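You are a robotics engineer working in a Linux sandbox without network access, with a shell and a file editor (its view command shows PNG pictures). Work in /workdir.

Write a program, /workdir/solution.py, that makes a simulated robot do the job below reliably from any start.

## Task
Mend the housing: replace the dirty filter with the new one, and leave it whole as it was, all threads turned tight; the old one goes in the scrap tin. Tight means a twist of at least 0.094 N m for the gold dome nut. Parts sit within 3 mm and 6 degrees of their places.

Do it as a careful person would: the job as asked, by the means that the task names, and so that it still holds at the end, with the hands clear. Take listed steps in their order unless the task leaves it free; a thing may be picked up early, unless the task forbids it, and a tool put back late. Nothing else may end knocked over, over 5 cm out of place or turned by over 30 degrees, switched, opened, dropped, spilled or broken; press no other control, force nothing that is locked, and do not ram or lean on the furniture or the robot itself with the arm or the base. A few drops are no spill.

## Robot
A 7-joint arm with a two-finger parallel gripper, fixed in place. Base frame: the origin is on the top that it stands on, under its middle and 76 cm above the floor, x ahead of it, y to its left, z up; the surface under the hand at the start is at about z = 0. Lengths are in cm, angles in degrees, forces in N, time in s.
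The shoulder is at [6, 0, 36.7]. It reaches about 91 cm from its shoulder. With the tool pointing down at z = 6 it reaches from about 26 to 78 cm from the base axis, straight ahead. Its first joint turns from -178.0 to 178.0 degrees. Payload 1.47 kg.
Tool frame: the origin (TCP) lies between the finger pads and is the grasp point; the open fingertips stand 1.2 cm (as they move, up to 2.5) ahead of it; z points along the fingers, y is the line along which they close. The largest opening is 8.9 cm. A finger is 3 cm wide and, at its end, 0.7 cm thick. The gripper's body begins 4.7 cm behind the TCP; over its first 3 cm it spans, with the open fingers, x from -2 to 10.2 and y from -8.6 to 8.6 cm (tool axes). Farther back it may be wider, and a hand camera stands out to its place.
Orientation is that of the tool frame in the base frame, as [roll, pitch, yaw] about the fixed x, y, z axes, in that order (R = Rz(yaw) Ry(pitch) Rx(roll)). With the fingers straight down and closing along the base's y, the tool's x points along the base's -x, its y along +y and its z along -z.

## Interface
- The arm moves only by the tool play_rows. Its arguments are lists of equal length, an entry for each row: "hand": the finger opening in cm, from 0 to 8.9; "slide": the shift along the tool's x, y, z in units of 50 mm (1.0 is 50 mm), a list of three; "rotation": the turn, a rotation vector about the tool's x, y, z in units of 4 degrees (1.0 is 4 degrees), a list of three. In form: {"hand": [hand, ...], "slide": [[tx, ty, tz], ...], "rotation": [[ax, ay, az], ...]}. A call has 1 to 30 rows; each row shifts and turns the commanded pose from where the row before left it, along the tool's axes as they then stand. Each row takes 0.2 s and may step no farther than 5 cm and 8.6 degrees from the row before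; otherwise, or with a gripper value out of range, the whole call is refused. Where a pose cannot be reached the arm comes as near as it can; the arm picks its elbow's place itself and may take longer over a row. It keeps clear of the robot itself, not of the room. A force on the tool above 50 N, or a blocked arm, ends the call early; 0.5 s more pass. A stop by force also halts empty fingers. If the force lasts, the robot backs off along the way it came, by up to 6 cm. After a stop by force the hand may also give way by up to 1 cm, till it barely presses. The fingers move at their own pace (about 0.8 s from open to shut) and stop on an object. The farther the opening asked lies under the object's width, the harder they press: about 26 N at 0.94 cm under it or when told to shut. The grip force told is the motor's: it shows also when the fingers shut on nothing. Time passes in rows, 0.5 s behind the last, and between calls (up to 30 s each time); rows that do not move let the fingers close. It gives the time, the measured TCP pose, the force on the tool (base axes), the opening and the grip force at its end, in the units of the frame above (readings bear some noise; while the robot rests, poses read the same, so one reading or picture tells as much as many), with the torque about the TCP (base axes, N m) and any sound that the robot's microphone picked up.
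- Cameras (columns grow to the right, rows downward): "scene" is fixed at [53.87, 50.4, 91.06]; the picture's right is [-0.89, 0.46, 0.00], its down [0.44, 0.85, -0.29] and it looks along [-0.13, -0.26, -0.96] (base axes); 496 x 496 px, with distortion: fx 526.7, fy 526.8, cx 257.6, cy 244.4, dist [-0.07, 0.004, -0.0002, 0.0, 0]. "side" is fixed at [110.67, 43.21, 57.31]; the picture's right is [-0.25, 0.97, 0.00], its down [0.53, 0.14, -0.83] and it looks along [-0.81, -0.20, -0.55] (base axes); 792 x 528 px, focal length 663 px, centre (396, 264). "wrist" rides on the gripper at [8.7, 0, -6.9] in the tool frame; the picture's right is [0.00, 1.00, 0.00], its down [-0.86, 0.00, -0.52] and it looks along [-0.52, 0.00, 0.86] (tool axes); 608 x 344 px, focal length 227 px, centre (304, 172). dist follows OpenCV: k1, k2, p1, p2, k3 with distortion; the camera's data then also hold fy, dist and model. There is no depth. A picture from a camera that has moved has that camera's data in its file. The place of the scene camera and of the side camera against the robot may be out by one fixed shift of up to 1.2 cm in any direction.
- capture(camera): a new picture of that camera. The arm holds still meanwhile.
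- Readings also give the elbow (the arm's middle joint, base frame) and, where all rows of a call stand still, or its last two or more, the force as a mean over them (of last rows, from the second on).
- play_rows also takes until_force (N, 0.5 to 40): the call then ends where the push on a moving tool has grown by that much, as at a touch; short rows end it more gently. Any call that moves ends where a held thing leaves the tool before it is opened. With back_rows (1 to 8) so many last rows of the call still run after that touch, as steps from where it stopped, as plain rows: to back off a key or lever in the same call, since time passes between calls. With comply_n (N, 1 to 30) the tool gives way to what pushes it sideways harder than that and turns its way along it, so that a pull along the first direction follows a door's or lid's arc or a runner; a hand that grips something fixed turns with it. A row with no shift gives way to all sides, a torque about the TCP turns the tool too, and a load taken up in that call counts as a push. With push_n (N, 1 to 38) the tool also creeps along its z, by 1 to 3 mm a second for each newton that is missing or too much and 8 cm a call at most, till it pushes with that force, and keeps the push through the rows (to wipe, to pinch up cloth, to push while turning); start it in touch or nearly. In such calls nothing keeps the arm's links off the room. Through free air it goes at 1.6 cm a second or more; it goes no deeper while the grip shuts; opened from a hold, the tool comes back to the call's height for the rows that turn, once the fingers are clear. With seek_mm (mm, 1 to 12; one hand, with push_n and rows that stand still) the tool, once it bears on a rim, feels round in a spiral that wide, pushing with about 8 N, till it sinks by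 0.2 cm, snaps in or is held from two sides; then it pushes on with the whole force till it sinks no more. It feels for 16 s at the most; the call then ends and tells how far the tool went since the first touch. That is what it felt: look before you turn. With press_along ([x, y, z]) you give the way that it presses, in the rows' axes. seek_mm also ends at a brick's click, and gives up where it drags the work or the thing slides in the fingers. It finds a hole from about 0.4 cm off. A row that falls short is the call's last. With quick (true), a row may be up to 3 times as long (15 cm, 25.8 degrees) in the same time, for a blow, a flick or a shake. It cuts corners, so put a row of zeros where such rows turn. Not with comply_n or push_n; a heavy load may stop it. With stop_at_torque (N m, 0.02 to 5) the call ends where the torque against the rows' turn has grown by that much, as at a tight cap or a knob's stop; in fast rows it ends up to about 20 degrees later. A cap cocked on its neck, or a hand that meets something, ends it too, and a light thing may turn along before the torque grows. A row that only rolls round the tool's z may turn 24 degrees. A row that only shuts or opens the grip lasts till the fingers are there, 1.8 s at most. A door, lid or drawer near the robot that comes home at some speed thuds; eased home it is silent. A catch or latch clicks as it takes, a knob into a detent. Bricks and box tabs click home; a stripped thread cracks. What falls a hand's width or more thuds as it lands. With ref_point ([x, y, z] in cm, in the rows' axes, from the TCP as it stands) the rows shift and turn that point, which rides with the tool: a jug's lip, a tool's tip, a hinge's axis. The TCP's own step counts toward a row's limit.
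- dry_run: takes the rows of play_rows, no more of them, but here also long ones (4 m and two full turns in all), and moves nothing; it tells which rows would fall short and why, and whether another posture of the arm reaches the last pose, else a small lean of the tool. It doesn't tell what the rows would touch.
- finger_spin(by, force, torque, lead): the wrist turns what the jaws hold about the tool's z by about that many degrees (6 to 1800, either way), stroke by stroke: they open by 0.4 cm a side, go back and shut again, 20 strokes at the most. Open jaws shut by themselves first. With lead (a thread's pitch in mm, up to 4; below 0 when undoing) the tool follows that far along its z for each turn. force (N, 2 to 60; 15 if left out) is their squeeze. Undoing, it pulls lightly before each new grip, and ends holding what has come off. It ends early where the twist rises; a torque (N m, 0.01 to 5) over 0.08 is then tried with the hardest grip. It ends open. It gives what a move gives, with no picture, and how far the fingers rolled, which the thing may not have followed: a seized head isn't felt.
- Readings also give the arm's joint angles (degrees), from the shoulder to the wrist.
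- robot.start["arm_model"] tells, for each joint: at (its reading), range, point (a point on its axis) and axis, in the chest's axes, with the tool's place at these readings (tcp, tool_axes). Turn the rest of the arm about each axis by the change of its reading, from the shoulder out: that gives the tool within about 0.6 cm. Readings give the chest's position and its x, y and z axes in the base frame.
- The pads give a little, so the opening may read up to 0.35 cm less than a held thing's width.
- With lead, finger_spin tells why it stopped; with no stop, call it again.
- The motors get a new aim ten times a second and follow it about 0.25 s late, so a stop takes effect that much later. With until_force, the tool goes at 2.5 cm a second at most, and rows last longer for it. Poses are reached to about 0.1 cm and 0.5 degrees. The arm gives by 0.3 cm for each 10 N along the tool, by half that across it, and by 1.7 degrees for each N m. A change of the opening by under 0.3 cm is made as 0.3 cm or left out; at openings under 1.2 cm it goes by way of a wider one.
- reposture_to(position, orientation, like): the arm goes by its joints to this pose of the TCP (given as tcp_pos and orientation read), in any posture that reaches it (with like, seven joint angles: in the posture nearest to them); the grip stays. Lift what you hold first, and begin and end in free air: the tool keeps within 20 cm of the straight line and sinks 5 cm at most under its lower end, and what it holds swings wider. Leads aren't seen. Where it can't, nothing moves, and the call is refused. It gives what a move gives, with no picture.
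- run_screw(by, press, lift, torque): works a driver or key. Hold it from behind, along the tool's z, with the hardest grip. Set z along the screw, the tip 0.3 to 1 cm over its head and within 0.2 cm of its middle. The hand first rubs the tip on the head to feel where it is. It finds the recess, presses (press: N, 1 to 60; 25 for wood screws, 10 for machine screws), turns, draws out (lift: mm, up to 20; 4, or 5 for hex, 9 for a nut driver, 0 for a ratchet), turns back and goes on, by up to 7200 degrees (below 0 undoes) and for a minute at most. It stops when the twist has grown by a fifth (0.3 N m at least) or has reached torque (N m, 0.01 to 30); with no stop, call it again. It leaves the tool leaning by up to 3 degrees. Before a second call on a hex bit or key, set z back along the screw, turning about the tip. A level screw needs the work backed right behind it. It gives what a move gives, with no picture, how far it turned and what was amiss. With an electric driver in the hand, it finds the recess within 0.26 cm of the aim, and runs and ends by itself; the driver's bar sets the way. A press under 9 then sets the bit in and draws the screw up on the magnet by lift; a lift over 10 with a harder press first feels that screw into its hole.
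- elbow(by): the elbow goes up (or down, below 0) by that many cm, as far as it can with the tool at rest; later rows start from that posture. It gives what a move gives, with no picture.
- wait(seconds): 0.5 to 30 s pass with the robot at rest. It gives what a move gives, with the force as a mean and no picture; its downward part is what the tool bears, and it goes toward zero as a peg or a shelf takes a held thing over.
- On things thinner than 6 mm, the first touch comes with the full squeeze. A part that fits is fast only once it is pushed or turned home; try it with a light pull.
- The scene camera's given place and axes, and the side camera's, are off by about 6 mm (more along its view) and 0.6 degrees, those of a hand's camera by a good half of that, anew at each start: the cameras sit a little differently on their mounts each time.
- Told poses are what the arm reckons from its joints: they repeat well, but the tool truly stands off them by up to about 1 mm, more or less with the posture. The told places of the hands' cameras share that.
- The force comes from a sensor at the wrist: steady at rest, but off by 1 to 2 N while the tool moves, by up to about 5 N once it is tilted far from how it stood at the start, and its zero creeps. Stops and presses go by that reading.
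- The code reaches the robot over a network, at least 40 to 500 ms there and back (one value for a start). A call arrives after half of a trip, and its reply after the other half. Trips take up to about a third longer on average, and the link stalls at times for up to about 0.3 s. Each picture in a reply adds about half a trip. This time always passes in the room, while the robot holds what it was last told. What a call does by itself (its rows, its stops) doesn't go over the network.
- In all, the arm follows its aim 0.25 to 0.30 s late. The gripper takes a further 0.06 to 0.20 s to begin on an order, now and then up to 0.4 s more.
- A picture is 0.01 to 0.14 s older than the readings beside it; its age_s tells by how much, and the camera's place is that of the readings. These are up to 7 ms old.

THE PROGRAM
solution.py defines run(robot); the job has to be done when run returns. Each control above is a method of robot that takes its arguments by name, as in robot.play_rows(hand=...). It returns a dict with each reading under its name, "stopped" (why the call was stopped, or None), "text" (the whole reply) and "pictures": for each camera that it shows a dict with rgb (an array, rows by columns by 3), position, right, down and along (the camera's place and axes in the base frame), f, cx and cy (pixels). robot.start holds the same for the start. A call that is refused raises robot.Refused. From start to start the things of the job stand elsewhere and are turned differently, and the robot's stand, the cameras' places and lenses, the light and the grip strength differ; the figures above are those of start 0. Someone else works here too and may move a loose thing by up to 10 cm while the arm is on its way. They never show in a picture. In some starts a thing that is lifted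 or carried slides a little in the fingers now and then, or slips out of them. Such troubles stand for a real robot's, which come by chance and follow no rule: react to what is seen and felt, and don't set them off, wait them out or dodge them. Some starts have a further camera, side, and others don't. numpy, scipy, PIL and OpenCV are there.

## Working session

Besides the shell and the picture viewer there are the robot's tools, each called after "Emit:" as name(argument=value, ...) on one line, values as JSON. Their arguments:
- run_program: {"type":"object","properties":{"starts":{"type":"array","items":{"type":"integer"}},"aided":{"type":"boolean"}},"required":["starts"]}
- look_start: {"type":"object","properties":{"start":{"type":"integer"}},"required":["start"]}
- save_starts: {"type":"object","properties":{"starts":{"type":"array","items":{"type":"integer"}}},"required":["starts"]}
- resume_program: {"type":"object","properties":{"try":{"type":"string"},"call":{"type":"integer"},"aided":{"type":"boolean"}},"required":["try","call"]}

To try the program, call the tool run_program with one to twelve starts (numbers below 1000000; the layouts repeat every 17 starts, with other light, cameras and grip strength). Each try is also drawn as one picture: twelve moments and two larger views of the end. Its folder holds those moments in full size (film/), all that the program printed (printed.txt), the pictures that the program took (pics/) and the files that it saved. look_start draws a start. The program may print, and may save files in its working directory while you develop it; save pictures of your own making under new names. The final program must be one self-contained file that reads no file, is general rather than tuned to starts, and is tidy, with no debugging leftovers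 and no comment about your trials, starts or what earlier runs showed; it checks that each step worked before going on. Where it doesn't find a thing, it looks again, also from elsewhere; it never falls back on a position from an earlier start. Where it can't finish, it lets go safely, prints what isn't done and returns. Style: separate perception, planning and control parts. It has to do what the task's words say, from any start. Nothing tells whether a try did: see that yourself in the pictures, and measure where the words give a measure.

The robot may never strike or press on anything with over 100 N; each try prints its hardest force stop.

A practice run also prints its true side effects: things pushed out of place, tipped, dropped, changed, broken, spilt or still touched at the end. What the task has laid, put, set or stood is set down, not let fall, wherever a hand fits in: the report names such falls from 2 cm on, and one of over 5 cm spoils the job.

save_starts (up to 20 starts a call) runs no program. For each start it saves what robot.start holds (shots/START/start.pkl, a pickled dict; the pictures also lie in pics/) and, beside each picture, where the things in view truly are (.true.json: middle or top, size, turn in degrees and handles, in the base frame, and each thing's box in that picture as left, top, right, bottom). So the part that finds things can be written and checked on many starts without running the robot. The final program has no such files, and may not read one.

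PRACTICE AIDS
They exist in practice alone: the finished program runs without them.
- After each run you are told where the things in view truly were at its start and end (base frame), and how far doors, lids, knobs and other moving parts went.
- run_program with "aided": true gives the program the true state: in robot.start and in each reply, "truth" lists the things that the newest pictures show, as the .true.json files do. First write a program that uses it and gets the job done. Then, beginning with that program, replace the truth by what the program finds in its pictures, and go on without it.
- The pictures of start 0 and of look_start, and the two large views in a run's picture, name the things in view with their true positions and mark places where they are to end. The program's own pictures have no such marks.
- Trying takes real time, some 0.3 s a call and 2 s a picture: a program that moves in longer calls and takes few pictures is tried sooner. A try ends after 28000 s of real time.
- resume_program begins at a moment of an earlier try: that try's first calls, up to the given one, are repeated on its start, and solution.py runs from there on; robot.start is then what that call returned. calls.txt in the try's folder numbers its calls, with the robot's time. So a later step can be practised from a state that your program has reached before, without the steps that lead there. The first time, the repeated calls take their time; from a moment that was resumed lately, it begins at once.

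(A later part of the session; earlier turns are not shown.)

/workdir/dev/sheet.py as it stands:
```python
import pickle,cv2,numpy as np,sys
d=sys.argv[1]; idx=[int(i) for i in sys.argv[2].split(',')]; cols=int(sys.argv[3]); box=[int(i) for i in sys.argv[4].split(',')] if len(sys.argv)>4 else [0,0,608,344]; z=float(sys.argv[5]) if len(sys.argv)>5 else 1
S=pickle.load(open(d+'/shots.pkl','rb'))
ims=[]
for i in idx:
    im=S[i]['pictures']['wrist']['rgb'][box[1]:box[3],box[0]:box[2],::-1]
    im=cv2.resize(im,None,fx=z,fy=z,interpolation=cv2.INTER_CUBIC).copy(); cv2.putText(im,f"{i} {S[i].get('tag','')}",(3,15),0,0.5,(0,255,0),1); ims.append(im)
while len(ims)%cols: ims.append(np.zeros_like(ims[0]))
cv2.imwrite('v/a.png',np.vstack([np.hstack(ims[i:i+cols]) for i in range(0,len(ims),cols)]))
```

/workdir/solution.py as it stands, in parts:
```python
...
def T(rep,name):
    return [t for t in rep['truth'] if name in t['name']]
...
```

```bash
cd /workdir; cat > dev/base.py <<'EOF'
import numpy as np, cv2, pickle
from scipy.spatial.transform import Rotation as Rot
from scipy.optimize import least_squares
def rpy(o): return Rot.from_euler('xyz',o,degrees=True).as_matrix()
def down(yaw): return Rot.from_euler('z',yaw,degrees=True).as_matrix()@np.diag([-1.,1,-1])
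def tr(rep,*names):
    print('   T',' ; '.join(f"{t['name'][-8:]} {t.get('centre')} y{t.get('yaw')} t{t.get('tilt')}" for t in rep['truth'] if any(n in t['name'] for n in names)))
def extra(r):
    print('   >>',' | '.join(l for l in r['text'].split('\n') if l.split(':')[0] not in ('t','tcp_pos','orientation','wrist_force','ft_torque','width','grasp_force','joint angles','elbow','chest position','chest axes')))
class Arm:
    def __init__(s,robot):
        s.r=robot; s.last=robot.start; s.sync(); s.h=8.9; s.model=robot.start.get('arm_model'); s.verbose=True
    def note(s,rep,tag=''):
        s.last=rep
        if s.verbose: print(tag,rep.get('t'),rep.get('tcp_pos'),rep.get('orientation'),'F',rep.get('wrist_force'),'w',rep.get('width'),'g',rep.get('grasp_force'),(rep.get('stopped') or '')[:50],'J',[round(j) for j in rep.get('joint angles')])
        return rep
    def sync(s):
        s.p=np.array(s.last['tcp_pos'],float); s.R=rpy(s.last['orientation'])
    def move(s,p=None,R=None,h=None,step=3.0,ang=8.0,hold=0,**kw):
        p=s.p if p is None else np.array(p,float); R=s.R if R is None else R; h=s.h if h is None else h
        rv=Rot.from_matrix(s.R.T@R).as_rotvec()
        n=int(max(1,np.ceil(np.linalg.norm(p-s.p)/step),np.ceil(np.degrees(np.linalg.norm(rv))/ang)))
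        rows=[];Rc=s.R.copy();d=(p-s.p)/n;dR=Rot.from_rotvec(rv/n).as_matrix()
        for i in range(n):
            rows.append((h,(Rc.T@d/5).tolist(),(np.degrees(rv/n)/4).tolist()));Rc=Rc@dR
        rows+=[(h,[0,0,0],[0,0,0])]*hold
        for i in range(0,len(rows),30):
            c=rows[i:i+30]
            rep=s.r.play_rows(hand=[r[0] for r in c],slide=[r[1] for r in c],rotation=[r[2] for r in c],**kw)
            s.note(rep,'move')
            if 'out of reach' in rep['text']: extra(rep); raise RuntimeError('short')
            if rep['stopped']: break
        s.h=h
        if rep['stopped'] or 'push_n' in kw or 'comply_n' in kw: s.sync()
        else: s.p,s.R=p,R
        return rep
    def like(s,p,R):
        m=s.model; tg=np.array(p)-[0,0,36.7]
        def fk(q):
            P=np.array(m['tcp']);A=np.array(m['tool_axes']).T
            for i in range(6,-1,-1):
                Q=Rot.from_rotvec(np.array(m['axis'][i])*np.radians(q[i]-m['at'][i])).as_matrix(); o=np.array(m['point'][i])
                P=o+Q@(P-o);A=Q@A
            return P,A
        az=np.degrees(np.arctan2(p[1],p[0]-6)); yaw=np.degrees(np.arctan2(-R[1,0],-R[0,0]))
        j7=(az-yaw)%360-180
        def res(q):
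            P,A=fk(q); return np.r_[P-tg,20*Rot.from_matrix(A.T@R).as_rotvec(),q[2]*0.1]
        return least_squares(res,[az,0,0,140,0,35,j7]).x
    def repost(s,p=None,R=None):
        p=s.p if p is None else np.array(p,float); R=s.R if R is None else R
        q=s.like(p,R); print('like',q.round())
        rep=s.r.reposture_to(position=list(map(float,p)),orientation=Rot.from_matrix(R).as_euler('xyz',degrees=True).tolist(),like=q.tolist()); s.note(rep,'repost'); extra(rep); s.p,s.R=p,R; return rep
EOF
cat > dev/e5.py <<'EOF'
def run(robot):
    a=Arm(robot); shots=[]
    a.move(a.p+[0,0,6])
    a.move([37.6,19,25],down(-90))
    a.repost()
    a.move([37.6,19,14],down(-150),h=2.6)
    for i in range(8): a.move(a.p+[0.02,0,0])
    for i in range(8): a.move(a.p+[-0.02,0.02,0])
    for i in range(3): a.move(hold=2)
    a.note(robot.wait(seconds=1),'wait')
    a.move([25,14,14],down(-90))
    a.move([25,14,5]); a.move([25,14,14]); a.move([44.8,19,14],down(-150)); a.move([44.8,19,14],down(-30));a.move([25,22,14],down(-150));
    a.note(robot.elbow(by=10),'elbow'); extra(a.last)
    a.move([37.6,19,14],down(-150)); a.repost()
    a.move([37.6,19,10.1])
    for i in range(4):
        r=robot.finger_spin(by=-1800,force=15,lead=-1.25); a.note(r,'spin'); extra(r); tr(r,'nut','cover')
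        if r['width']<1.6: break
EOF
cat dev/base.py dev/e5.py > solution.py
```

```text
(no output)
```

Emit:
run_program(starts=[4], aided=true)

```text
start 4: the program ran to its end; ended at 212 s after 37 calls; force stops 0; side effects: of nut is still touched; picture: runs/006_start4/film.png
truly, at the start (base frame, cm): new filter middle [33.0, 25.4, 3.2], turned -91.0 degrees; filter housing cap middle [41.2, 19.0, 6.6], turned 180.0 degrees; gold dome nut middle [44.8, 19.0, 8.2], turned 180.0 degrees; gold dome nut middle [37.6, 19.0, 8.2], turned 180.0 degrees; scrap top [64.3, 24.0, 1.6], turned 180.0 degrees; filter leaflet middle [44.0, -4.0, 13.3], turned 180.0 degrees; engine side cover middle [47.4, 19.0, 4.9], turned 180.0 degrees; filter parts board middle [44.0, 20.0, 0.7], turned 180.0 degrees; scrap tin middle [64.3, 24.0, 2.7], turned 180.0 degrees
truly, at the end (base frame, cm): new filter middle [33.0, 25.4, 3.2], turned -91.0 degrees; filter housing cap middle [41.1, 19.0, 6.6], turned 180.0 degrees; gold dome nut middle [44.7, 19.0, 8.2], turned 180.0 degrees; gold dome nut middle [37.5, 19.0, 9.4], turned -159.0 degrees; scrap top [64.3, 24.0, 1.6], turned 180.0 degrees; filter parts board middle [44.0, 20.0, 0.7], turned 180.0 degrees; engine side cover middle [47.3, 19.0, 4.9], turned 180.0 degrees; filter leaflet middle [44.0, -4.0, 13.3], turned 180.0 degrees; scrap tin middle [64.3, 24.0, 2.7], turned 180.0 degrees
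7.58, 19.2, 14.02] [-180.0, -0.2, 30.0] F [0.1, 0.0, 0.1] w 2.6 g 0.1  J [30, 3, 2, 150, 0, 27, 2]
wait 28.8 [37.58, 19.2, 14.02] [-180.0, -0.2, 30.0] F [0.1, 0.1, 0.1] w 2.6 g 0.1  J [30, 3, 2, 150, 0, 27, 2]
move 31.1 [24.93, 14.03, 14.0] [-179.9, 0.0, 90.0] F [0.0, 0.1, 0.1] w 2.6 g 0.1  J [37, -22, -1, 176, -1, 27, -53]
move 32.4 [24.97, 14.02, 5.0] [-179.8, 0.0, 90.1] F [0.3, 0.3, -0.3] w 2.6 g 0.0  J [36, 11, 2, 173, 3, -4, -56]
move 33.7 [24.93, 14.01, 14.0] [179.9, -0.2, 90.0] F [0.3, 0.3, -0.3] w 2.6 g 0.1  J [34, -23, 3, 176, 3, 27, -55]
move 36.1 [44.8, 19.02, 14.04] [-179.9, 0.2, 29.9] F [0.4, -0.1, 0.2] w 2.6 g 0.1  J [24, 12, 2, 137, 0, 31, -4]
move 40.0 [44.74, 18.97, 14.01] [-179.9, 0.1, 150.0] F [-0.1, 0.0, 0.0] w 2.6 g 0.0  J [7, 13, 18, 137, -8, 31, -118]
move 43.9 [24.95, 21.97, 14.06] [179.6, -0.1, 30.0] F [0.0, 0.3, 0.2] w 2.6 g 0.0  J [22, -12, 30, 165, 13, 26, 11]
elbow 45.0 [24.95, 21.95, 14.04] [179.7, -0.1, 30.1] F [0.1, 0.2, 0.1] w 2.6 g 0.0  J [22, -12, 30, 165, 13, 26, 10]
   >> out of reach, approached as far as the arm can: row 1
move 46.7 [37.57, 18.97, 13.99] [179.8, 0.0, 30.1] F [0.0, 0.0, -0.4] w 2.6 g 0.1  J [10, 3, 21, 150, -3, 27, 3]
like [ 31.   3.   0. 150.  -0.  27.   1.]
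repost 48.0 [37.6, 18.97, 14.01] [179.8, 0.0, 30.0] F [-0.1, 0.4, -0.1] w 2.6 g 0.1  J [28, 3, 3, 150, -1, 27, 2]
   >> 
move 49.1 [37.58, 18.99, 10.11] [179.8, 0.0, 30.0] F [-0.1, 0.4, 0.2] w 2.6 g 0.1  J [28, 11, 3, 150, -2, 20, 3]
spin 112.1 [37.53, 18.93, 10.35] [-180.0, 0.1, -130.3] F [-0.1, 0.2, -0.2] w 2.12 g 0.0  J [-22, 16, 47, 149, -31, 23, -176]
   >> mean force: [-0.1, 0.19, -0.18] | fingers rolled: -920.0 | strokes: 6
   T dome nut [44.8, 19.0, 8.2] y-180.0 t0 ; dome nut [37.6, 19.0, 8.5] y20.0 t0 ; de cover [47.4, 19.0, 4.9] y-180.0 t0
spin 182.6 [37.57, 19.01, 10.65] [179.5, -0.1, -129.6] F [-0.4, 0.3, -0.2] w 2.12 g 0.0  J [-26, 17, 52, 148, -33, 25, -176]
   >> mean force: [-0.51, 0.22, -0.09] | fingers rolled: -900.0 | strokes: 6
   T dome nut [44.7, 19.0, 8.2] y180.0 t0 ; dome nut [37.5, 19.0, 8.8] y-160.0 t0 ; de cover [47.3, 19.0, 4.9] y180.0 t0
spin 212.0 [37.48, 18.97, 11.2] [179.6, -0.2, -129.3] F [-0.2, 0.1, -0.1] w 1.28 g 23.5 it has come off its thread and is still held J [-32, 17, 57, 148, -34, 26, -175]
   >> fingers rolled: -360.0 | strokes: 3 | stopped: it has come off its thread and is still held
   T dome nut [44.7, 19.0, 8.2] y180.0 t0 ; dome nut [37.5, 19.0, 9.4] y-159.0 t0 ; de cover [47.3, 19.0, 4.9] y180.0 t0
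```

```bash
cd /workdir; d=$(ls -d runs/* | tail -1); head -32 $d/printed.txt | cut -c1-150
```

```text
move 1.3 [36.93, 15.07, 35.88] [180.0, 0.1, 179.9] F [0.4, 0.2, 0.1] w 8.87 g 0.1  J [58, -29, -27, 136, -14, 71, -142]
move 4.4 [37.55, 18.98, 25.08] [-179.9, 0.2, 89.8] F [0.0, 0.2, 0.5] w 8.87 g 0.0  J [44, -14, -13, 144, -4, 49, -55]
like [ 31. -13.  -0. 144.  -0.  49. -59.]
repost 5.6 [37.59, 19.02, 25.0] [-179.9, 0.2, 90.0] F [0.0, -0.1, -0.1] w 8.87 g 0.0  J [34, -13, -2, 144, -1, 49, -58]
   >> 
move 7.9 [37.58, 19.0, 13.99] [-180.0, -0.1, 29.9] F [-0.1, 0.2, 0.2] w 2.6 g 0.1  J [30, 3, 2, 150, 0, 27, 1]
move 8.9 [37.57, 18.99, 14.04] [-180.0, -0.2, 30.0] F [-0.1, 0.2, 0.1] w 2.6 g 0.1  J [30, 3, 2, 150, 0, 27, 1]
move 9.8 [37.68, 19.02, 14.04] [-180.0, -0.2, 30.0] F [0.0, 0.3, 0.3] w 2.6 g 0.0  J [30, 3, 2, 150, 0, 27, 1]
move 10.8 [37.67, 19.02, 14.04] [-180.0, -0.2, 30.0] F [0.0, 0.2, 0.2] w 2.6 g 0.0  J [30, 3, 2, 150, 0, 27, 1]
move 11.7 [37.67, 19.02, 14.04] [-180.0, -0.2, 30.0] F [0.1, 0.2, 0.3] w 2.6 g 0.1  J [30, 3, 2, 150, 0, 27, 1]
move 12.6 [37.67, 19.02, 14.04] [-180.0, -0.2, 30.0] F [0.0, 0.2, 0.2] w 2.6 g 0.1  J [30, 3, 2, 150, 0, 27, 1]
move 13.6 [37.67, 19.02, 14.04] [-180.0, -0.2, 30.0] F [0.0, 0.2, 0.3] w 2.6 g 0.0  J [30, 3, 2, 150, 0, 27, 1]
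move 14.6 [37.8, 19.0, 14.03] [-180.0, -0.2, 30.0] F [0.1, 0.1, 0.3] w 2.6 g 0.0  J [29, 3, 1, 150, 0, 27, 1]
move 15.5 [37.79, 19.0, 14.03] [-180.0, -0.2, 30.0] F [0.0, 0.0, 0.2] w 2.6 g 0.1  J [29, 3, 1, 150, 0, 27, 1]
move 16.4 [37.79, 19.0, 14.03] [-180.0, -0.2, 30.0] F [0.0, 0.1, 0.2] w 2.6 g 0.1  J [29, 3, 1, 150, 0, 27, 1]
move 17.4 [37.79, 19.0, 14.03] [-180.0, -0.2, 30.0] F [0.0, 0.1, 0.2] w 2.6 g 0.1  J [29, 3, 1, 150, 0, 27, 1]
move 18.4 [37.67, 19.12, 14.02] [-180.0, -0.2, 30.0] F [0.0, 0.1, 0.3] w 2.6 g 0.1  J [30, 3, 2, 150, 0, 27, 1]
move 19.3 [37.67, 19.11, 14.03] [-180.0, -0.2, 30.0] F [0.1, 0.1, 0.2] w 2.6 g 0.1  J [30, 3, 2, 150, 0, 27, 1]
move 20.2 [37.67, 19.11, 14.02] [-180.0, -0.2, 30.0] F [0.0, 0.1, 0.1] w 2.6 g 0.0  J [30, 3, 2, 150, 0, 27, 1]
move 21.2 [37.67, 19.11, 14.02] [-180.0, -0.2, 30.0] F [0.1, 0.2, 0.0] w 2.6 g 0.1  J [30, 3, 2, 150, 0, 27, 1]
move 22.1 [37.58, 19.21, 14.02] [-180.0, -0.2, 30.0] F [0.1, 0.1, 0.3] w 2.6 g 0.0  J [30, 3, 2, 150, 0, 27, 2]
move 23.0 [37.58, 19.2, 14.02] [-180.0, -0.2, 30.0] F [0.3, 0.1, 0.1] w 2.6 g 0.1  J [30, 3, 2, 150, 0, 27, 2]
move 24.4 [37.58, 19.2, 14.02] [-180.0, -0.2, 30.0] F [0.1, 0.1, 0.1] w 2.6 g 0.0  J [30, 3, 2, 150, 0, 27, 2]
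move 25.7 [37.58, 19.2, 14.02] [-180.0, -0.2, 30.0] F [0.1, 0.0, 0.1] w 2.6 g 0.1  J [30, 3, 2, 150, 0, 27, 2]
move 27.1 [37.58, 19.2, 14.02] [-180.0, -0.2, 30.0] F [0.1, 0.0, 0.1] w 2.6 g 0.1  J [30, 3, 2, 150, 0, 27, 2]
wait 28.8 [37.58, 19.2, 14.02] [-180.0, -0.2, 30.0] F [0.1, 0.1, 0.1] w 2.6 g 0.1  J [30, 3, 2, 150, 0, 27, 2]
move 31.1 [24.93, 14.03, 14.0] [-179.9, 0.0, 90.0] F [0.0, 0.1, 0.1] w 2.6 g 0.1  J [37, -22, -1, 176, -1, 27, -53]
move 32.4 [24.97, 14.02, 5.0] [-179.8, 0.0, 90.1] F [0.3, 0.3, -0.3] w 2.6 g 0.0  J [36, 11, 2, 173, 3, -4, -56]
move 33.7 [24.93, 14.01, 14.0] [179.9, -0.2, 90.0] F [0.3, 0.3, -0.3] w 2.6 g 0.1  J [34, -23, 3, 176, 3, 27, -55]
move 36.1 [44.8, 19.02, 14.04] [-179.9, 0.2, 29.9] F [0.4, -0.1, 0.2] w 2.6 g 0.1  J [24, 12, 2, 137, 0, 31, -4]
move 40.0 [44.74, 18.97, 14.01] [-179.9, 0.1, 150.0] F [-0.1, 0.0, 0.0] w 2.6 g 0.0  J [7, 13, 18, 137, -8, 31, -118]
move 43.9 [24.95, 21.97, 14.06] [179.6, -0.1, 30.0] F [0.0, 0.3, 0.2] w 2.6 g 0.0  J [22, -12, 30, 165, 13, 26, 11]
```

```bash
cd /workdir; cat > dev/e6.py <<'EOF'
def T(rep,name):
    return [t for t in rep['truth'] if name in t['name']]
def run(robot):
    a=Arm(robot); shots=[]; a.h=0.3
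    a.model=pickle.load(open('/workdir/shots/4/start.pkl','rb'))['arm_model'] if a.model is None else a.model
    def shot(tag=''):
        rep=robot.capture(camera='wrist'); rep['tag']=tag; rep['tcp']=a.last; shots.append(rep); tr(rep,'nut','dirty','cap'); pickle.dump(shots,open('shots.pkl','wb')); return rep
    def putnut(x,y):
        a.move(a.p+[0,0,5]); a.move([a.p[0],a.p[1],16],down(-150)); a.repost()
        a.move([x,y,14],down(-90))
        a.move([x,y,4.6]); 
        r=a.move([x,y,3.0],until_force=3,step=0.2)
        a.move(h=2.6,hold=3)
        a.move([x,y,14])
    a.move(a.p+[0,0,3]); a.move(a.p,down(-240))
    putnut(30,12)
    a.move([44.7,19,14],down(-150)); a.repost()
    a.move([44.7,19,10.1])
    for i in range(4):
        r=robot.finger_spin(by=-1800,force=15,lead=-1.25); a.note(r,'spin'); extra(r)
        if r['width']<1.6: break
    a.sync(); a.h=0.3
    a.move(a.p+[0,0,3]); a.move(a.p,down(-240))
    putnut(26,12)
    a.move([41.1,19,14],down(-90),h=7); shot('cap')
    a.move([41.1,19,14],down(-180),h=7); shot('cap')
    a.move([41.1,19,8.2]); shot('cap low')
    a.move(h=4.0,hold=4); shot('cap held')
    a.move([41.1,19,11.5],step=0.4); shot('cap lifted')
    a.move([41.1,19,14]); shot('cap lifted')
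    a.move([26,20,14],down(-180)); shot()
    a.move([26,20,4.6]); shot()
    r=a.move([26,20,3.0],until_force=3,step=0.2)
    a.move(h=7,hold=3); shot('cap down')
    a.move([26,20,12]); shot()
    a.move([41.1,19,14],down(-180),h=7); shot('open')
    a.move([41.1,19,12],down(-90),h=7); shot('open')
    a.move([41.1,22,12],down(-90)@Rot.from_euler('y',-25,degrees=True).as_matrix()); shot('open')
    a.move([41.1,19,12],down(-180),h=5.5); 
EOF
cat dev/base.py dev/e6.py > solution.py; tail -1 runs/006_start4/calls.txt
```

```text
37 212.0 s finger_spin
```

Emit:
resume_program(try="006_start4", call=37, aided=true)

```text
start 4: the program crashed; ended at 215 s after 2 calls; force stops 0; side effects: of nut is still touched; picture: runs/007_start4/film.png
truly, at the start (base frame, cm): new filter middle [33.0, 25.4, 3.2], turned -91.0 degrees; filter housing cap middle [41.2, 19.0, 6.6], turned 180.0 degrees; gold dome nut middle [44.8, 19.0, 8.2], turned 180.0 degrees; gold dome nut middle [37.6, 19.0, 8.2], turned 180.0 degrees; scrap top [64.3, 24.0, 1.6], turned 180.0 degrees; filter leaflet middle [44.0, -4.0, 13.3], turned 180.0 degrees; engine side cover middle [47.4, 19.0, 4.9], turned 180.0 degrees; filter parts board middle [44.0, 20.0, 0.7], turned 180.0 degrees; scrap tin middle [64.3, 24.0, 2.7], turned 180.0 degrees
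truly, at the end (base frame, cm): new filter middle [33.0, 25.4, 3.2], turned -91.0 degrees; filter housing cap middle [41.1, 19.0, 6.6], turned 180.0 degrees; gold dome nut middle [44.7, 19.0, 8.2], turned 180.0 degrees; gold dome nut middle [37.5, 19.0, 12.5], turned -130.0 degrees; scrap top [64.3, 24.0, 1.6], turned 180.0 degrees; filter parts board middle [44.0, 20.0, 0.7], turned 180.0 degrees; engine side cover middle [47.3, 19.0, 4.9], turned 180.0 degrees; filter leaflet middle [44.0, -3.4, 13.3], turned 179.0 degrees; scrap tin middle [64.3, 24.0, 2.7], turned 180.0 degrees
move 212.9 [37.45, 18.93, 14.25] [179.7, -0.2, -129.3] F [-0.2, -0.5, 0.4] w 1.28 g 23.1  J [-52, 18, 79, 148, -34, 33, -175]
move 214.7 [37.47, 18.93, 14.26] [180.0, -0.2, -99.5] F [0.1, 0.3, -0.2] w 1.28 g 22.9  J [-57, 97, 96, 142, -90, 99, -175]
   >> out of reach, approached as far as the arm can: row 5 (row 5: joint 7 at its end (1 is at the shoulder); short by 0.0 cm and 7.0 degrees) | joints allow a turn about the tool's z of: [350.0, 0.0]
Traceback (most recent call last):
  File "solution.py", line 68, in run
    a.move(a.p+[0,0,3]); a.move(a.p,down(-240))
                         ~~~~~~^^^^^^^^^^^^^^^^
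  File "solution.py", line 31, in move
    if 'out of reach' in rep['text']: extra(rep); raise RuntimeError('short')
                                                  ^^^^^^^^^^^^^^^^^^^^^^^^^^^
RuntimeError: short
```

```bash
cd /workdir; python3 - <<'EOF'
s=open('dev/base.py').read()
s=s.replace("""s.R=rpy(s.last['orientation'])
    def move(s,p=None,R=None,h=None,step=3.0,ang=8.0,hold=0,**kw):
        p=s.p if p is None else np.array(p,float); R=s.R if R is None else R; h=s.h if h is None else h
        rv=Rot.from_matrix(s.R.T@R).as_rotvec()
        n=int(max(1,np.ceil(np.linalg.norm(p-s.p)/step),np.ceil(np.degrees(np.linalg.norm(rv))/ang)))
        rows=[];Rc=s.R.copy();d=(p-s.p)/n;dR=Rot.from_rotvec(rv/n).as_matrix()
        for i in range(n):
            rows.append((h,(Rc.T@d/5).tolist(),(np.degrees(rv/n)/4).tolist()));Rc=Rc@dR
""","""s.R=rpy(s.last['orientation'])
        y=np.degrees(np.arctan2(-s.R[0,1],s.R[1,1])); g=np.degrees(np.arctan2(s.p[1],s.p[0]-6))-180-s.last['joint angles'][6]
        s.yaw=y+360*round((g-y)/360)
    def move(s,p=None,yaw=None,h=None,tilt=0,step=3.0,ang=8.0,hold=0,keep=False,**kw):
        p=s.p if p is None else np.array(p,float); yaw=s.yaw if yaw is None else yaw; h=s.h if h is None else h
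        t0=Rot.from_matrix(down(s.yaw).T@s.R).as_rotvec(); t1=t0 if keep else np.radians([0,tilt,0])
        n=int(max(1,np.ceil(np.linalg.norm(p-s.p)/step),np.ceil((abs(yaw-s.yaw)+np.degrees(np.linalg.norm(t1-t0)))/ang)))
        rows=[];Rc=s.R.copy();d=(p-s.p)/n
        for i in range(1,n+1):
            R=down(s.yaw+(yaw-s.yaw)*i/n)@Rot.from_rotvec(t0+(t1-t0)*i/n).as_matrix()
            rows.append((h,(Rc.T@d/5).tolist(),(np.degrees(Rot.from_matrix(Rc.T@R).as_rotvec())/4).tolist()));Rc=R
""").replace("else: s.p,s.R=p,R\n        return rep","else: s.p,s.R,s.yaw=p,R,yaw\n        return rep")
open('dev/base.py','w').write(s)
import re
s=open('dev/e6.py').read()
s=s.replace("a.move(a.p,down(-240))","").replace("down(-90)@Rot.from_euler('y',-25,degrees=True).as_matrix()","-90,tilt=-25")
s=re.sub(r"down\((-?\d+)\)",r"\1",s).replace("a.move([44.7,19,14],-150)","a.move([44.7,19,14],-210)")
s=s.replace("a.move(a.p+[0,0,3]); \n","a.move(a.p+[0,0,3],a.yaw-8); \n")
open('dev/e6.py','w').write(s)
EOF
cat dev/base.py dev/e6.py > solution.py
```

```text
(no output)
```

Emit:
resume_program(try="006_start4", call=37, aided=true)

```text
start 4: the program ran to its end; ended at 457 s after 52 calls; force stops 0; side effects: none; picture: runs/008_start4/film.png
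truly, at the start (base frame, cm): new filter middle [33.0, 25.4, 3.2], turned -91.0 degrees; filter housing cap middle [41.2, 19.0, 6.6], turned 180.0 degrees; gold dome nut middle [44.8, 19.0, 8.2], turned 180.0 degrees; gold dome nut middle [37.6, 19.0, 8.2], turned 180.0 degrees; scrap top [64.3, 24.0, 1.6], turned 180.0 degrees; filter leaflet middle [44.0, -4.0, 13.3], turned 180.0 degrees; engine side cover middle [47.4, 19.0, 4.9], turned 180.0 degrees; filter parts board middle [44.0, 20.0, 0.7], turned 180.0 degrees; scrap tin middle [64.3, 24.0, 2.7], turned 180.0 degrees
truly, at the end (base frame, cm): new filter middle [33.0, 25.4, 3.2], turned -91.0 degrees; filter housing cap middle [26.0, 20.1, 2.0], turned 180.0 degrees; gold dome nut middle [26.0, 12.0, 2.0], turned 120.0 degrees; gold dome nut middle [30.0, 11.9, 2.0], turned 60.0 degrees; dirty filter middle [41.1, 19.0, 5.0], turned 180.0 degrees; scrap top [64.3, 24.0, 1.6], turned 180.0 degrees; engine side cover middle [47.3, 19.0, 4.9], turned 180.0 degrees; filter parts board middle [44.0, 20.0, 0.7], turned 180.0 degrees; filter leaflet middle [44.0, -4.0, 13.3], turned 180.0 degrees; scrap tin middle [64.3, 24.0, 2.7], turned 180.0 degrees
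 -5, 144, 2, 24, 27]
   T sing cap [41.1, 19.0, 10.0] y180.0 t0 ; dome nut [26.0, 12.0, 2.0] y120.0 t0 ; dome nut [30.0, 11.9, 2.0] y60.0 t0 ; y filter [41.1, 19.0, 5.0] y180.0 t0
move 434.7 [41.06, 19.03, 14.06] [179.9, 0.0, 0.3] F [-0.2, 0.2, -0.7] w 5.2 g 23.4  J [34, 8, -5, 144, 1, 29, 27]
   T sing cap [41.1, 19.0, 12.5] y180.0 t0 ; dome nut [26.0, 12.0, 2.0] y120.0 t0 ; dome nut [30.0, 11.9, 2.0] y60.0 t0 ; y filter [41.1, 19.0, 5.0] y180.0 t0
move 437.0 [25.94, 20.02, 14.09] [179.9, -0.1, 0.3] F [0.1, 0.2, -0.7] w 5.2 g 22.8  J [42, -12, 4, 167, 2, 25, 44]
   T sing cap [26.0, 20.0, 12.4] y180.0 t0 ; dome nut [26.0, 12.0, 2.0] y120.0 t0 ; dome nut [30.0, 11.9, 2.0] y60.0 t0
move 438.9 [26.02, 20.03, 4.67] [180.0, 0.0, 0.3] F [-0.2, 0.5, -0.3] w 5.2 g 23.0  J [43, 15, 0, 164, -7, 0, 50]
   T sing cap [26.0, 20.0, 3.0] y180.0 t0 ; dome nut [26.0, 12.0, 2.0] y120.0 t0 ; dome nut [30.0, 11.9, 2.0] y60.0 t0
move 441.5 [26.03, 20.09, 3.65] [180.0, -0.1, 0.3] F [0.0, 0.6, -0.1] w 5.2 g 23.1 stopped in row 7: the force on the tool changed by J [44, 18, -1, 164, -6, -2, 50]
move 443.0 [26.03, 20.08, 3.65] [180.0, -0.1, 0.3] F [-0.1, 0.4, 0.1] w 7.04 g 0.2  J [44, 18, -1, 164, -6, -2, 50]
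   T sing cap [26.0, 20.1, 2.0] y180.0 t0 ; dome nut [26.0, 12.0, 2.0] y120.0 t0 ; dome nut [30.0, 11.9, 2.0] y60.0 t0
move 444.7 [25.93, 19.91, 11.99] [180.0, -0.2, 0.3] F [0.3, 0.4, 0.2] w 7.04 g 0.1  J [39, -7, 7, 167, 2, 19, 43]
   T sing cap [26.0, 20.1, 2.0] y180.0 t0 ; dome nut [26.0, 12.0, 2.0] y120.0 t0 ; dome nut [30.0, 11.9, 2.0] y60.0 t0
move 447.0 [41.09, 18.91, 13.98] [180.0, 0.1, -0.2] F [-0.1, 0.0, 0.1] w 7.04 g 0.1  J [29, 8, -1, 144, 0, 29, 28]
   T sing cap [26.0, 20.1, 2.0] y180.0 t0 ; dome nut [26.0, 12.0, 2.0] y120.0 t0 ; dome nut [30.0, 11.9, 2.0] y60.0 t0 ; y filter [41.1, 19.0, 5.0] y180.0 t0
move 450.4 [41.08, 18.93, 11.94] [179.9, 0.1, 90.0] F [0.0, 0.2, -0.2] w 7.04 g 0.1  J [18, 11, 10, 144, -5, 25, -58]
   T sing cap [26.0, 20.1, 2.0] y180.0 t0 ; dome nut [26.0, 12.0, 2.0] y120.0 t0 ; dome nut [30.0, 11.9, 2.0] y60.0 t0 ; y filter [41.1, 19.0, 5.0] y180.0 t0
move 452.4 [41.12, 21.89, 11.96] [180.0, 24.7, 89.7] F [0.1, 0.2, 0.0] w 7.04 g 0.1  J [35, 22, 6, 125, -26, 52, -30]
   T sing cap [26.0, 20.1, 2.0] y180.0 t0 ; dome nut [26.0, 12.0, 2.0] y120.0 t0 ; dome nut [30.0, 11.9, 2.0] y60.0 t0 ; y filter [41.1, 19.0, 5.0] y180.0 t0
move 456.6 [41.05, 18.89, 11.96] [-179.9, -0.1, -0.2] F [-0.6, 0.3, 0.2] w 5.53 g 0.1  J [31, 11, -2, 144, 1, 25, 28]
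```

```bash
cd /workdir; d=$(ls -d runs/* | tail -1); grep -A1 "^spin" $d/printed.txt | cut -c1-170;  python3 dev/sheet.py $d 1,2,3,5,7,9,10,11,12 3 170,70,440,300 1.9
```

```text
spin 302.5 [44.67, 18.98, 10.42] [-179.7, 0.5, -140.0] F [-0.1, 0.2, 0.1] w 2.12 g 0.0  J [-24, 28, 47, 135, -41, 31, -164]
   >> mean force: [-0.12, 0.22, 0.15] | fingers rolled: -970.0 | strokes: 6
spin 373.0 [44.62, 18.97, 10.71] [-179.5, 0.8, -129.5] F [-0.1, 0.2, 0.1] w 2.12 g 0.0  J [-27, 28, 50, 135, -43, 32, -174]
   >> mean force: [-0.08, 0.11, 0.01] | fingers rolled: -910.0 | strokes: 6
spin 402.7 [44.62, 18.95, 11.29] [-179.9, 0.9, -139.3] F [-0.1, 0.2, -0.1] w 1.33 g 22.8 it has come off its thread and is still held J [-27, 26, 50, 136, -39, 32, -166]
   >> fingers rolled: -350.0 | strokes: 3 | stopped: it has come off its thread and is still held
```

View /workdir/v/a.png

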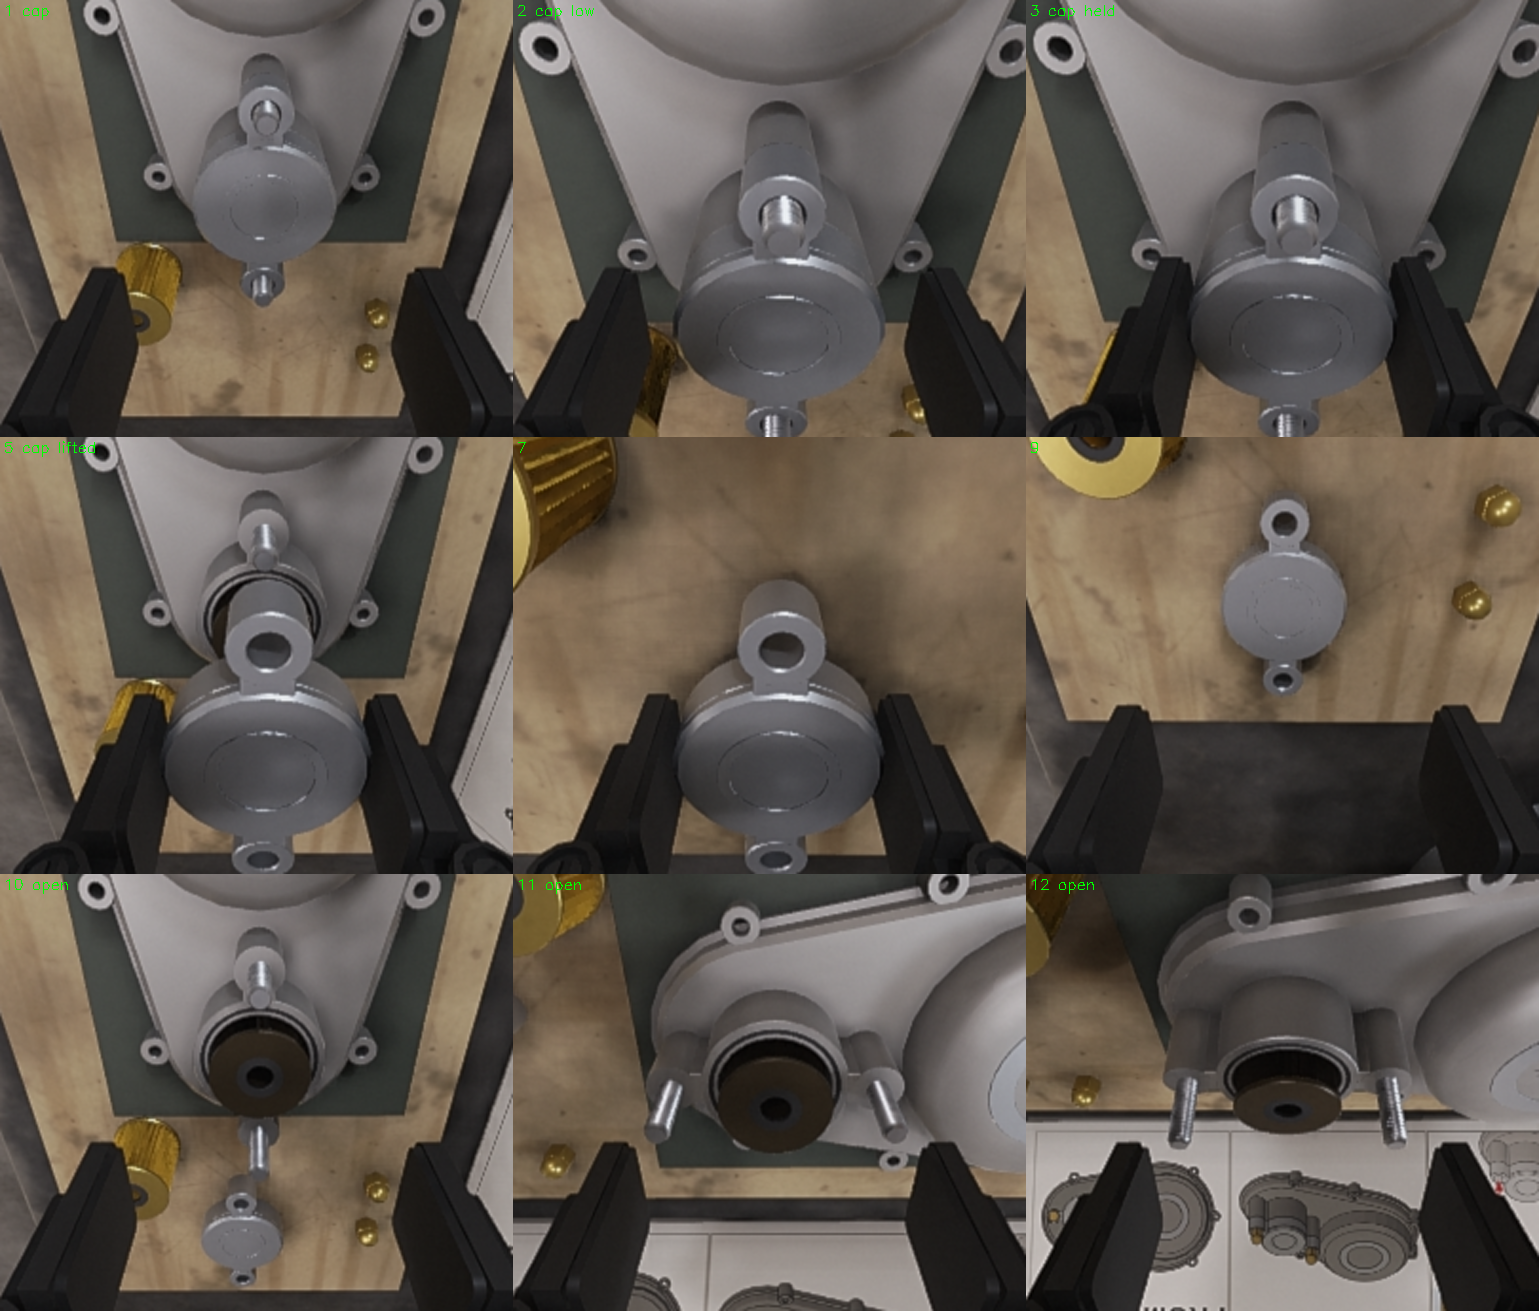

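```bash
cd /workdir; cat > dev/pre.py <<'EOF'
def T(rep,name):
    return [t for t in rep['truth'] if name in t['name']]
def setup(robot,h):
    a=Arm(robot); shots=[]; a.h=h
    a.model=pickle.load(open('/workdir/shots/4/start.pkl','rb'))['arm_model'] if a.model is None else a.model
    def shot(tag='',*names):
        rep=robot.capture(camera='wrist'); rep['tag']=tag; rep['tcp']=a.last; shots.append(rep)
        if names: tr(rep,*names)
        pickle.dump(shots,open('shots.pkl','wb')); return rep
    return a,shot
EOF
cat > dev/e7.py <<'EOF'
def run(robot):
    a,shot=setup(robot,5.5)
    a.move([41.1,19,8.4]); a.move(h=2.8,hold=4); shot('dirty held','dirty')
    a.move([41.1,19,12],step=0.6); a.move([41.1,19,15]); shot('dirty up','dirty')
    a.verbose=False
    a.move([64.3,24,15]); shot('over tin'); a.move([64.3,24,8]); a.verbose=True;  a.move([64.3,24,6],until_force=3,step=0.2); a.move(h=5.5,hold=3); shot('in tin','dirty')
    a.verbose=False
    a.move([64.3,24,15]); shot('in tin')
    a.move([33,25.4,15],-150); shot('new'); a.move([33,25.4,11]); shot('new'); a.move([33,25.4,6.6]);a.verbose=True; a.move(h=2.8,hold=4); shot('new held','new')
    a.move([33,25.4,15]); a.move([41.1,19,15],-180); a.move([41.1,19,12]); shot('new over','new')
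    a.move([41.1,19,7.8],until_force=4,step=0.3); a.move(h=5.5,hold=3); shot('new in','new')
    a.move([41.1,19,14],h=7); shot('new in','new')
    a.verbose=False
    a.move([26,20.1,14]); a.move([26,20.1,3.65]); a.move(h=4,hold=4); a.move([26,20.1,14]); a.move([41.1,19,14]);a.verbose=True; a.move([41.1,19,11.2]); shot('cap over','cap')
    a.move([41.1,19,7.8],until_force=4,step=0.3); a.move(h=7,hold=3); shot('cap on','cap')
    a.verbose=False
    a.move([41.1,19,14]);a.move([30,11.9,14],-90,h=2.6); a.repost(); a.move([30,11.9,3.9]); a.verbose=True; a.move(h=0.3,hold=4); shot('nut held','nut')
    a.move([30,11.9,14]); a.move([37.5,19,14],-90); a.move([37.5,19,11.6]); shot('nut over','nut')
EOF
cat dev/base.py dev/pre.py dev/e7.py > solution.py; tail -1 runs/008_start4/calls.txt
```

```text
89 456.6 s play_rows
```

Emit:
resume_program(try="008_start4", call=89, aided=true)

```text
start 4: the program ran to its end; ended at 522 s after 50 calls; force stops 0; side effects: of cap is still touched; of nut is still touched; picture: runs/009_start4/film.png
truly, at the start (base frame, cm): new filter middle [33.0, 25.4, 3.2], turned -91.0 degrees; filter housing cap middle [41.2, 19.0, 6.6], turned 180.0 degrees; gold dome nut middle [44.8, 19.0, 8.2], turned 180.0 degrees; gold dome nut middle [37.6, 19.0, 8.2], turned 180.0 degrees; scrap top [64.3, 24.0, 1.6], turned 180.0 degrees; filter leaflet middle [44.0, -4.0, 13.3], turned 180.0 degrees; engine side cover middle [47.4, 19.0, 4.9], turned 180.0 degrees; filter parts board middle [44.0, 20.0, 0.7], turned 180.0 degrees; scrap tin middle [64.3, 24.0, 2.7], turned 180.0 degrees
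truly, at the end (base frame, cm): new filter middle [41.1, 19.0, 5.0], turned -121.0 degrees; filter housing cap middle [41.5, 19.3, 9.1], turned 175.0 degrees; gold dome nut middle [26.0, 11.8, 2.0], turned 120.0 degrees; gold dome nut middle [37.9, 19.1, 10.7], turned 58.0 degrees; dirty filter middle [64.3, 24.1, 3.6], turned -175.0 degrees; scrap top [64.3, 24.0, 1.6], turned 180.0 degrees; filter parts board middle [44.0, 20.0, 0.7], turned 180.0 degrees; engine side cover middle [47.3, 19.0, 4.9], turned 180.0 degrees; filter leaflet middle [44.0, -4.0, 13.3], turned 180.0 degrees; scrap tin middle [64.3, 24.0, 2.7], turned 180.0 degrees
9, 24.08, 7.01] [180.0, 0.0, -0.2] F [-0.1, 0.1, 0.2] w 3.76 g 20.4 stopped in row 7: the force on the tool changed by J [28, 52, -8, 85, 9, 44, 18]
move 472.8 [64.3, 24.08, 7.01] [180.0, 0.0, -0.2] F [-0.1, 0.1, -0.1] w 5.47 g 0.0  J [28, 52, -8, 85, 9, 44, 18]
   T y filter [64.3, 24.1, 3.6] y-175.0 t0
move 482.9 [32.9, 25.4, 6.62] [-179.8, 0.2, 30.0] F [-0.5, 0.4, 0.6] w 3.76 g 19.9  J [42, 18, 2, 149, -1, 13, 14]
   T w filter [33.0, 25.4, 3.2] y-91.0 t0
move 484.6 [32.86, 25.29, 15.02] [-179.8, 0.2, 30.0] F [-0.5, 0.2, -0.3] w 3.76 g 20.0  J [40, 1, 3, 150, 0, 29, 13]
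move 486.1 [41.03, 18.94, 15.02] [-179.7, 0.1, 0.2] F [0.0, 0.1, -0.3] w 3.76 g 20.5  J [33, 6, -5, 144, 2, 30, 27]
move 487.0 [41.06, 18.99, 11.97] [-179.7, 0.0, 0.3] F [0.3, 0.3, 0.2] w 3.76 g 20.2  J [33, 11, -4, 144, 3, 25, 26]
   T w filter [41.1, 19.0, 8.6] y-121.0 t0
move 491.1 [41.03, 18.98, 8.4] [-179.7, 0.0, 0.3] F [-0.1, 0.2, 0.0] w 3.76 g 20.2 stopped in row 15: the force on the tool changed b J [35, 18, -6, 144, 6, 19, 23]
move 492.6 [41.03, 18.99, 8.4] [179.7, 0.0, -0.2] F [0.1, 0.3, -0.3] w 5.47 g 0.0  J [36, 18, -6, 143, 6, 19, 25]
   T w filter [41.1, 19.0, 5.0] y-121.0 t0
move 494.1 [41.08, 18.99, 14.0] [179.8, -0.1, -0.2] F [0.0, -0.1, 0.0] w 6.95 g 0.0  J [37, 8, -8, 144, 2, 29, 27]
   T w filter [41.1, 19.0, 5.0] y-121.0 t0
move 504.5 [41.14, 18.98, 11.25] [179.8, 0.0, -0.2] F [0.4, 0.2, -0.7] w 5.17 g 22.9  J [37, 13, -8, 144, 4, 24, 26]
   T sing cap [41.1, 19.0, 9.5] y175.0 t0
move 506.5 [41.16, 19.05, 10.74] [179.7, 0.0, -0.1] F [0.0, 0.2, -0.2] w 5.17 g 23.5 stopped in row 4: the force on the tool changed by J [37, 14, -8, 144, 4, 23, 26]
move 508.1 [41.16, 19.05, 10.73] [179.8, 0.0, -0.1] F [0.0, 0.2, -0.1] w 7.0 g 0.0  J [37, 14, -8, 144, 4, 23, 26]
   T sing cap [41.2, 19.0, 9.1] y175.0 t0
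like [ 26. -15.   0. 170.  -0.  25. -64.]
   >> 
move 517.5 [29.97, 11.9, 3.9] [180.0, -0.2, 90.1] F [-0.1, -0.2, 0.0] w 1.33 g 22.4  J [26, 17, 1, 167, 3, -4, -66]
   T dome nut [26.0, 11.8, 2.0] y120.0 t0 ; dome nut [30.0, 11.8, 2.0] y60.0 t0
move 519.3 [29.95, 11.85, 13.97] [180.0, -0.2, 90.1] F [0.2, 0.1, -0.5] w 1.33 g 22.9  J [27, -15, 0, 170, 0, 25, -64]
move 520.9 [37.55, 19.01, 14.02] [-179.9, -0.1, 90.2] F [0.1, 0.2, -0.2] w 1.33 g 22.7  J [29, 3, 2, 150, 0, 27, -59]
move 521.8 [37.89, 19.19, 12.41] [179.4, -0.5, 90.1] F [-1.6, -1.4, 17.2] w 1.33 g 23.5  J [28, 6, 2, 150, 0, 23, -59]
   T dome nut [26.0, 11.8, 2.0] y120.0 t0 ; dome nut [37.9, 19.1, 10.7] y58.0 t1
```

```bash
cd /workdir; grep -n "504.5\|504.7\|504.8" runs/009_start4/calls.txt; cat > dev/e8.py <<'EOF'
def run(robot):
    a,shot=setup(robot,4.0)
    a.move([41.1,19,11.4],-175); shot('cap over','cap')
    a.move([41.1,19,7.8],until_force=4,step=0.3); a.move(h=7,hold=3); shot('cap on','cap')
    a.verbose=False
    a.move([41.1,19,14]);a.move([30,11.9,14],-90,h=2.6); a.repost(); a.move([30,11.9,3.9]); a.verbose=True; a.move(h=0.3,hold=4); shot('nut held','nut')
    a.move([30,11.9,14]); a.move([37.5,19,14],-90); a.move([37.5,19,11.6]); shot('nut over','nut')
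    a.move([37.5,19,10],until_force=3,step=0.1); shot('nut on','nut')
    for i in range(4):
        r=robot.finger_spin(by=1800,force=15,lead=1.25,torque=0.15); a.note(r,'spin'); extra(r); tr(r,'nut','cover') if r['truth'] else 0; shot('spun','nut')
        if r['stopped']: break
EOF
cat dev/base.py dev/pre.py dev/e8.py > solution.py
```

```text
125:125 504.5 s play_rows
126:126 504.8 s capture
```

Emit:
resume_program(try="009_start4", call=125, aided=true)

```text
start 4: the program ran to its end; ended at 666 s after 21 calls; force stops 0; side effects: none; picture: runs/010_start4/film.png
truly, at the start (base frame, cm): new filter middle [33.0, 25.4, 3.2], turned -91.0 degrees; filter housing cap middle [41.2, 19.0, 6.6], turned 180.0 degrees; gold dome nut middle [44.8, 19.0, 8.2], turned 180.0 degrees; gold dome nut middle [37.6, 19.0, 8.2], turned 180.0 degrees; scrap top [64.3, 24.0, 1.6], turned 180.0 degrees; filter leaflet middle [44.0, -4.0, 13.3], turned 180.0 degrees; engine side cover middle [47.4, 19.0, 4.9], turned 180.0 degrees; filter parts board middle [44.0, 20.0, 0.7], turned 180.0 degrees; scrap tin middle [64.3, 24.0, 2.7], turned 180.0 degrees
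truly, at the end (base frame, cm): new filter middle [41.0, 18.8, 5.0], turned -122.0 degrees; filter housing cap middle [40.9, 18.8, 6.6], turned -179.0 degrees; gold dome nut middle [26.0, 11.8, 2.0], turned 120.0 degrees; gold dome nut middle [37.4, 18.7, 8.2], turned 42.0 degrees; dirty filter middle [64.3, 24.1, 3.6], turned 180.0 degrees; scrap top [64.3, 24.0, 1.6], turned 180.0 degrees; filter parts board middle [44.0, 20.0, 0.7], turned 180.0 degrees; engine side cover middle [47.2, 18.8, 4.9], turned -179.0 degrees; filter leaflet middle [44.0, -4.0, 13.3], turned 180.0 degrees; scrap tin middle [64.3, 24.0, 2.7], turned 180.0 degrees
move 505.4 [41.14, 19.01, 11.45] [179.8, 0.1, 4.9] F [0.2, 0.3, -0.7] w 5.17 g 22.9  J [32, 12, -3, 144, 1, 24, 23]
   T sing cap [41.1, 19.0, 9.5] y-180.0 t0
move 508.9 [41.07, 18.99, 8.51] [179.8, 0.0, 4.9] F [0.2, 0.4, 0.1] w 5.17 g 22.9 stopped in row 12: the force on the tool changed b J [34, 18, -5, 143, 4, 19, 20]
move 510.4 [41.06, 18.97, 8.51] [-179.7, 0.0, 4.9] F [-0.2, 0.3, 0.0] w 7.0 g 0.2  J [34, 18, -4, 144, 5, 19, 20]
   T sing cap [41.0, 19.0, 6.6] y180.0 t0
like [ 26. -15.   0. 170.  -0.  25. -64.]
   >> 
move 519.6 [30.02, 11.89, 3.94] [179.8, 0.0, 89.9] F [0.0, 0.2, 0.5] w 1.28 g 23.2  J [27, 17, 0, 167, 2, -4, -65]
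   T dome nut [26.0, 11.8, 2.0] y120.0 t0 ; dome nut [30.0, 11.8, 2.0] y60.0 t0
move 521.5 [29.98, 11.88, 14.06] [179.7, 0.0, 89.9] F [-0.5, 0.3, -0.5] w 1.28 g 23.0  J [28, -15, -2, 170, -2, 25, -62]
move 523.0 [37.48, 18.99, 13.92] [179.9, 0.1, 89.9] F [-0.5, 0.6, -0.5] w 1.28 g 22.8  J [31, 3, 0, 150, 0, 27, -58]
move 524.0 [37.52, 18.99, 11.6] [179.8, 0.0, 89.9] F [-0.4, -0.1, -0.2] w 1.28 g 23.0  J [31, 8, 0, 150, 0, 22, -58]
   T dome nut [26.0, 11.8, 2.0] y120.0 t0 ; dome nut [37.5, 18.9, 9.7] y60.0 t0
move 526.7 [37.49, 18.96, 10.9] [179.8, 0.0, 89.9] F [0.1, 0.5, -0.2] w 1.28 g 22.8 stopped in row 8: the force on the tool changed by J [30, 9, 0, 150, -1, 21, -58]
   T dome nut [26.0, 11.8, 2.0] y120.0 t0 ; dome nut [37.5, 18.9, 8.9] y60.0 t0
spin 589.7 [37.39, 18.81, 10.53] [179.3, -0.1, -170.6] F [0.0, 0.1, -0.3] w 2.12 g 0.1  J [88, 17, -52, 149, 35, 24, 175]
   >> mean force: [0.02, 0.27, -0.75] | fingers rolled: 1160.0 | strokes: 7
   T dome nut [26.0, 11.8, 2.0] y120.0 t0 ; dome nut [37.4, 18.8, 8.5] y-20.0 t0 ; de cover [47.3, 18.9, 4.9] y-180.0 t0
   T dome nut [37.4, 18.8, 8.5] y-20.0 t0
spin 665.8 [37.37, 18.77, 10.29] [179.7, 0.9, -49.8] F [-0.1, 0.1, -0.2] w 2.12 g 0.0 the twist at the wrist rose to the torque asked fo J [53, 11, -20, 150, 13, 21, 70]
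   >> mean force: [0.0, 0.04, -0.2] | fingers rolled: 1004.0 | strokes: 8 | stopped: the twist at the wrist rose to the torque asked for
   T dome nut [37.4, 18.7, 8.2] y42.0 t0 ; de cover [47.2, 18.8, 4.9] y-179.0 t0
   T dome nut [26.0, 11.8, 2.0] y120.0 t0 ; dome nut [37.4, 18.7, 8.2] y42.0 t0
```

```bash
cd /workdir; tail -2 runs/010_start4/calls.txt; cat > dev/e9.py <<'EOF'
def run(robot):
    a,shot=setup(robot,2.12); a.verbose=False
    def rd(tag):
        r=robot.wait(seconds=0.6); a.last=r; s=robot.capture(camera='wrist')
        n=[t for t in T(s,'nut') if t['centre'][2]>5]; c=T(s,'cap')
        print(tag,'yaw',round(a.yaw,1),r['orientation'][2],'F',r['wrist_force'],'T',r['ft_torque'],'w',r['width'],r['grasp_force'],'nut',n and (n[0]['yaw'],n[0]['centre']),'cap',c and c[0]['yaw'],r.get('sound'))
    rd('open'); a.move(h=0,hold=3,keep=True); rd('shut')
    for i in range(14):
        r=a.move(yaw=a.yaw-2,keep=True); rd('turn'); 
        if 'crack' in r['text']: print(r['text'])
    a.move(h=2.4,hold=2,keep=True); rd('open')
EOF
cat dev/base.py dev/pre.py dev/e9.py > solution.py
```

```text
145 665.8 s finger_spin
146 666.0 s capture
```

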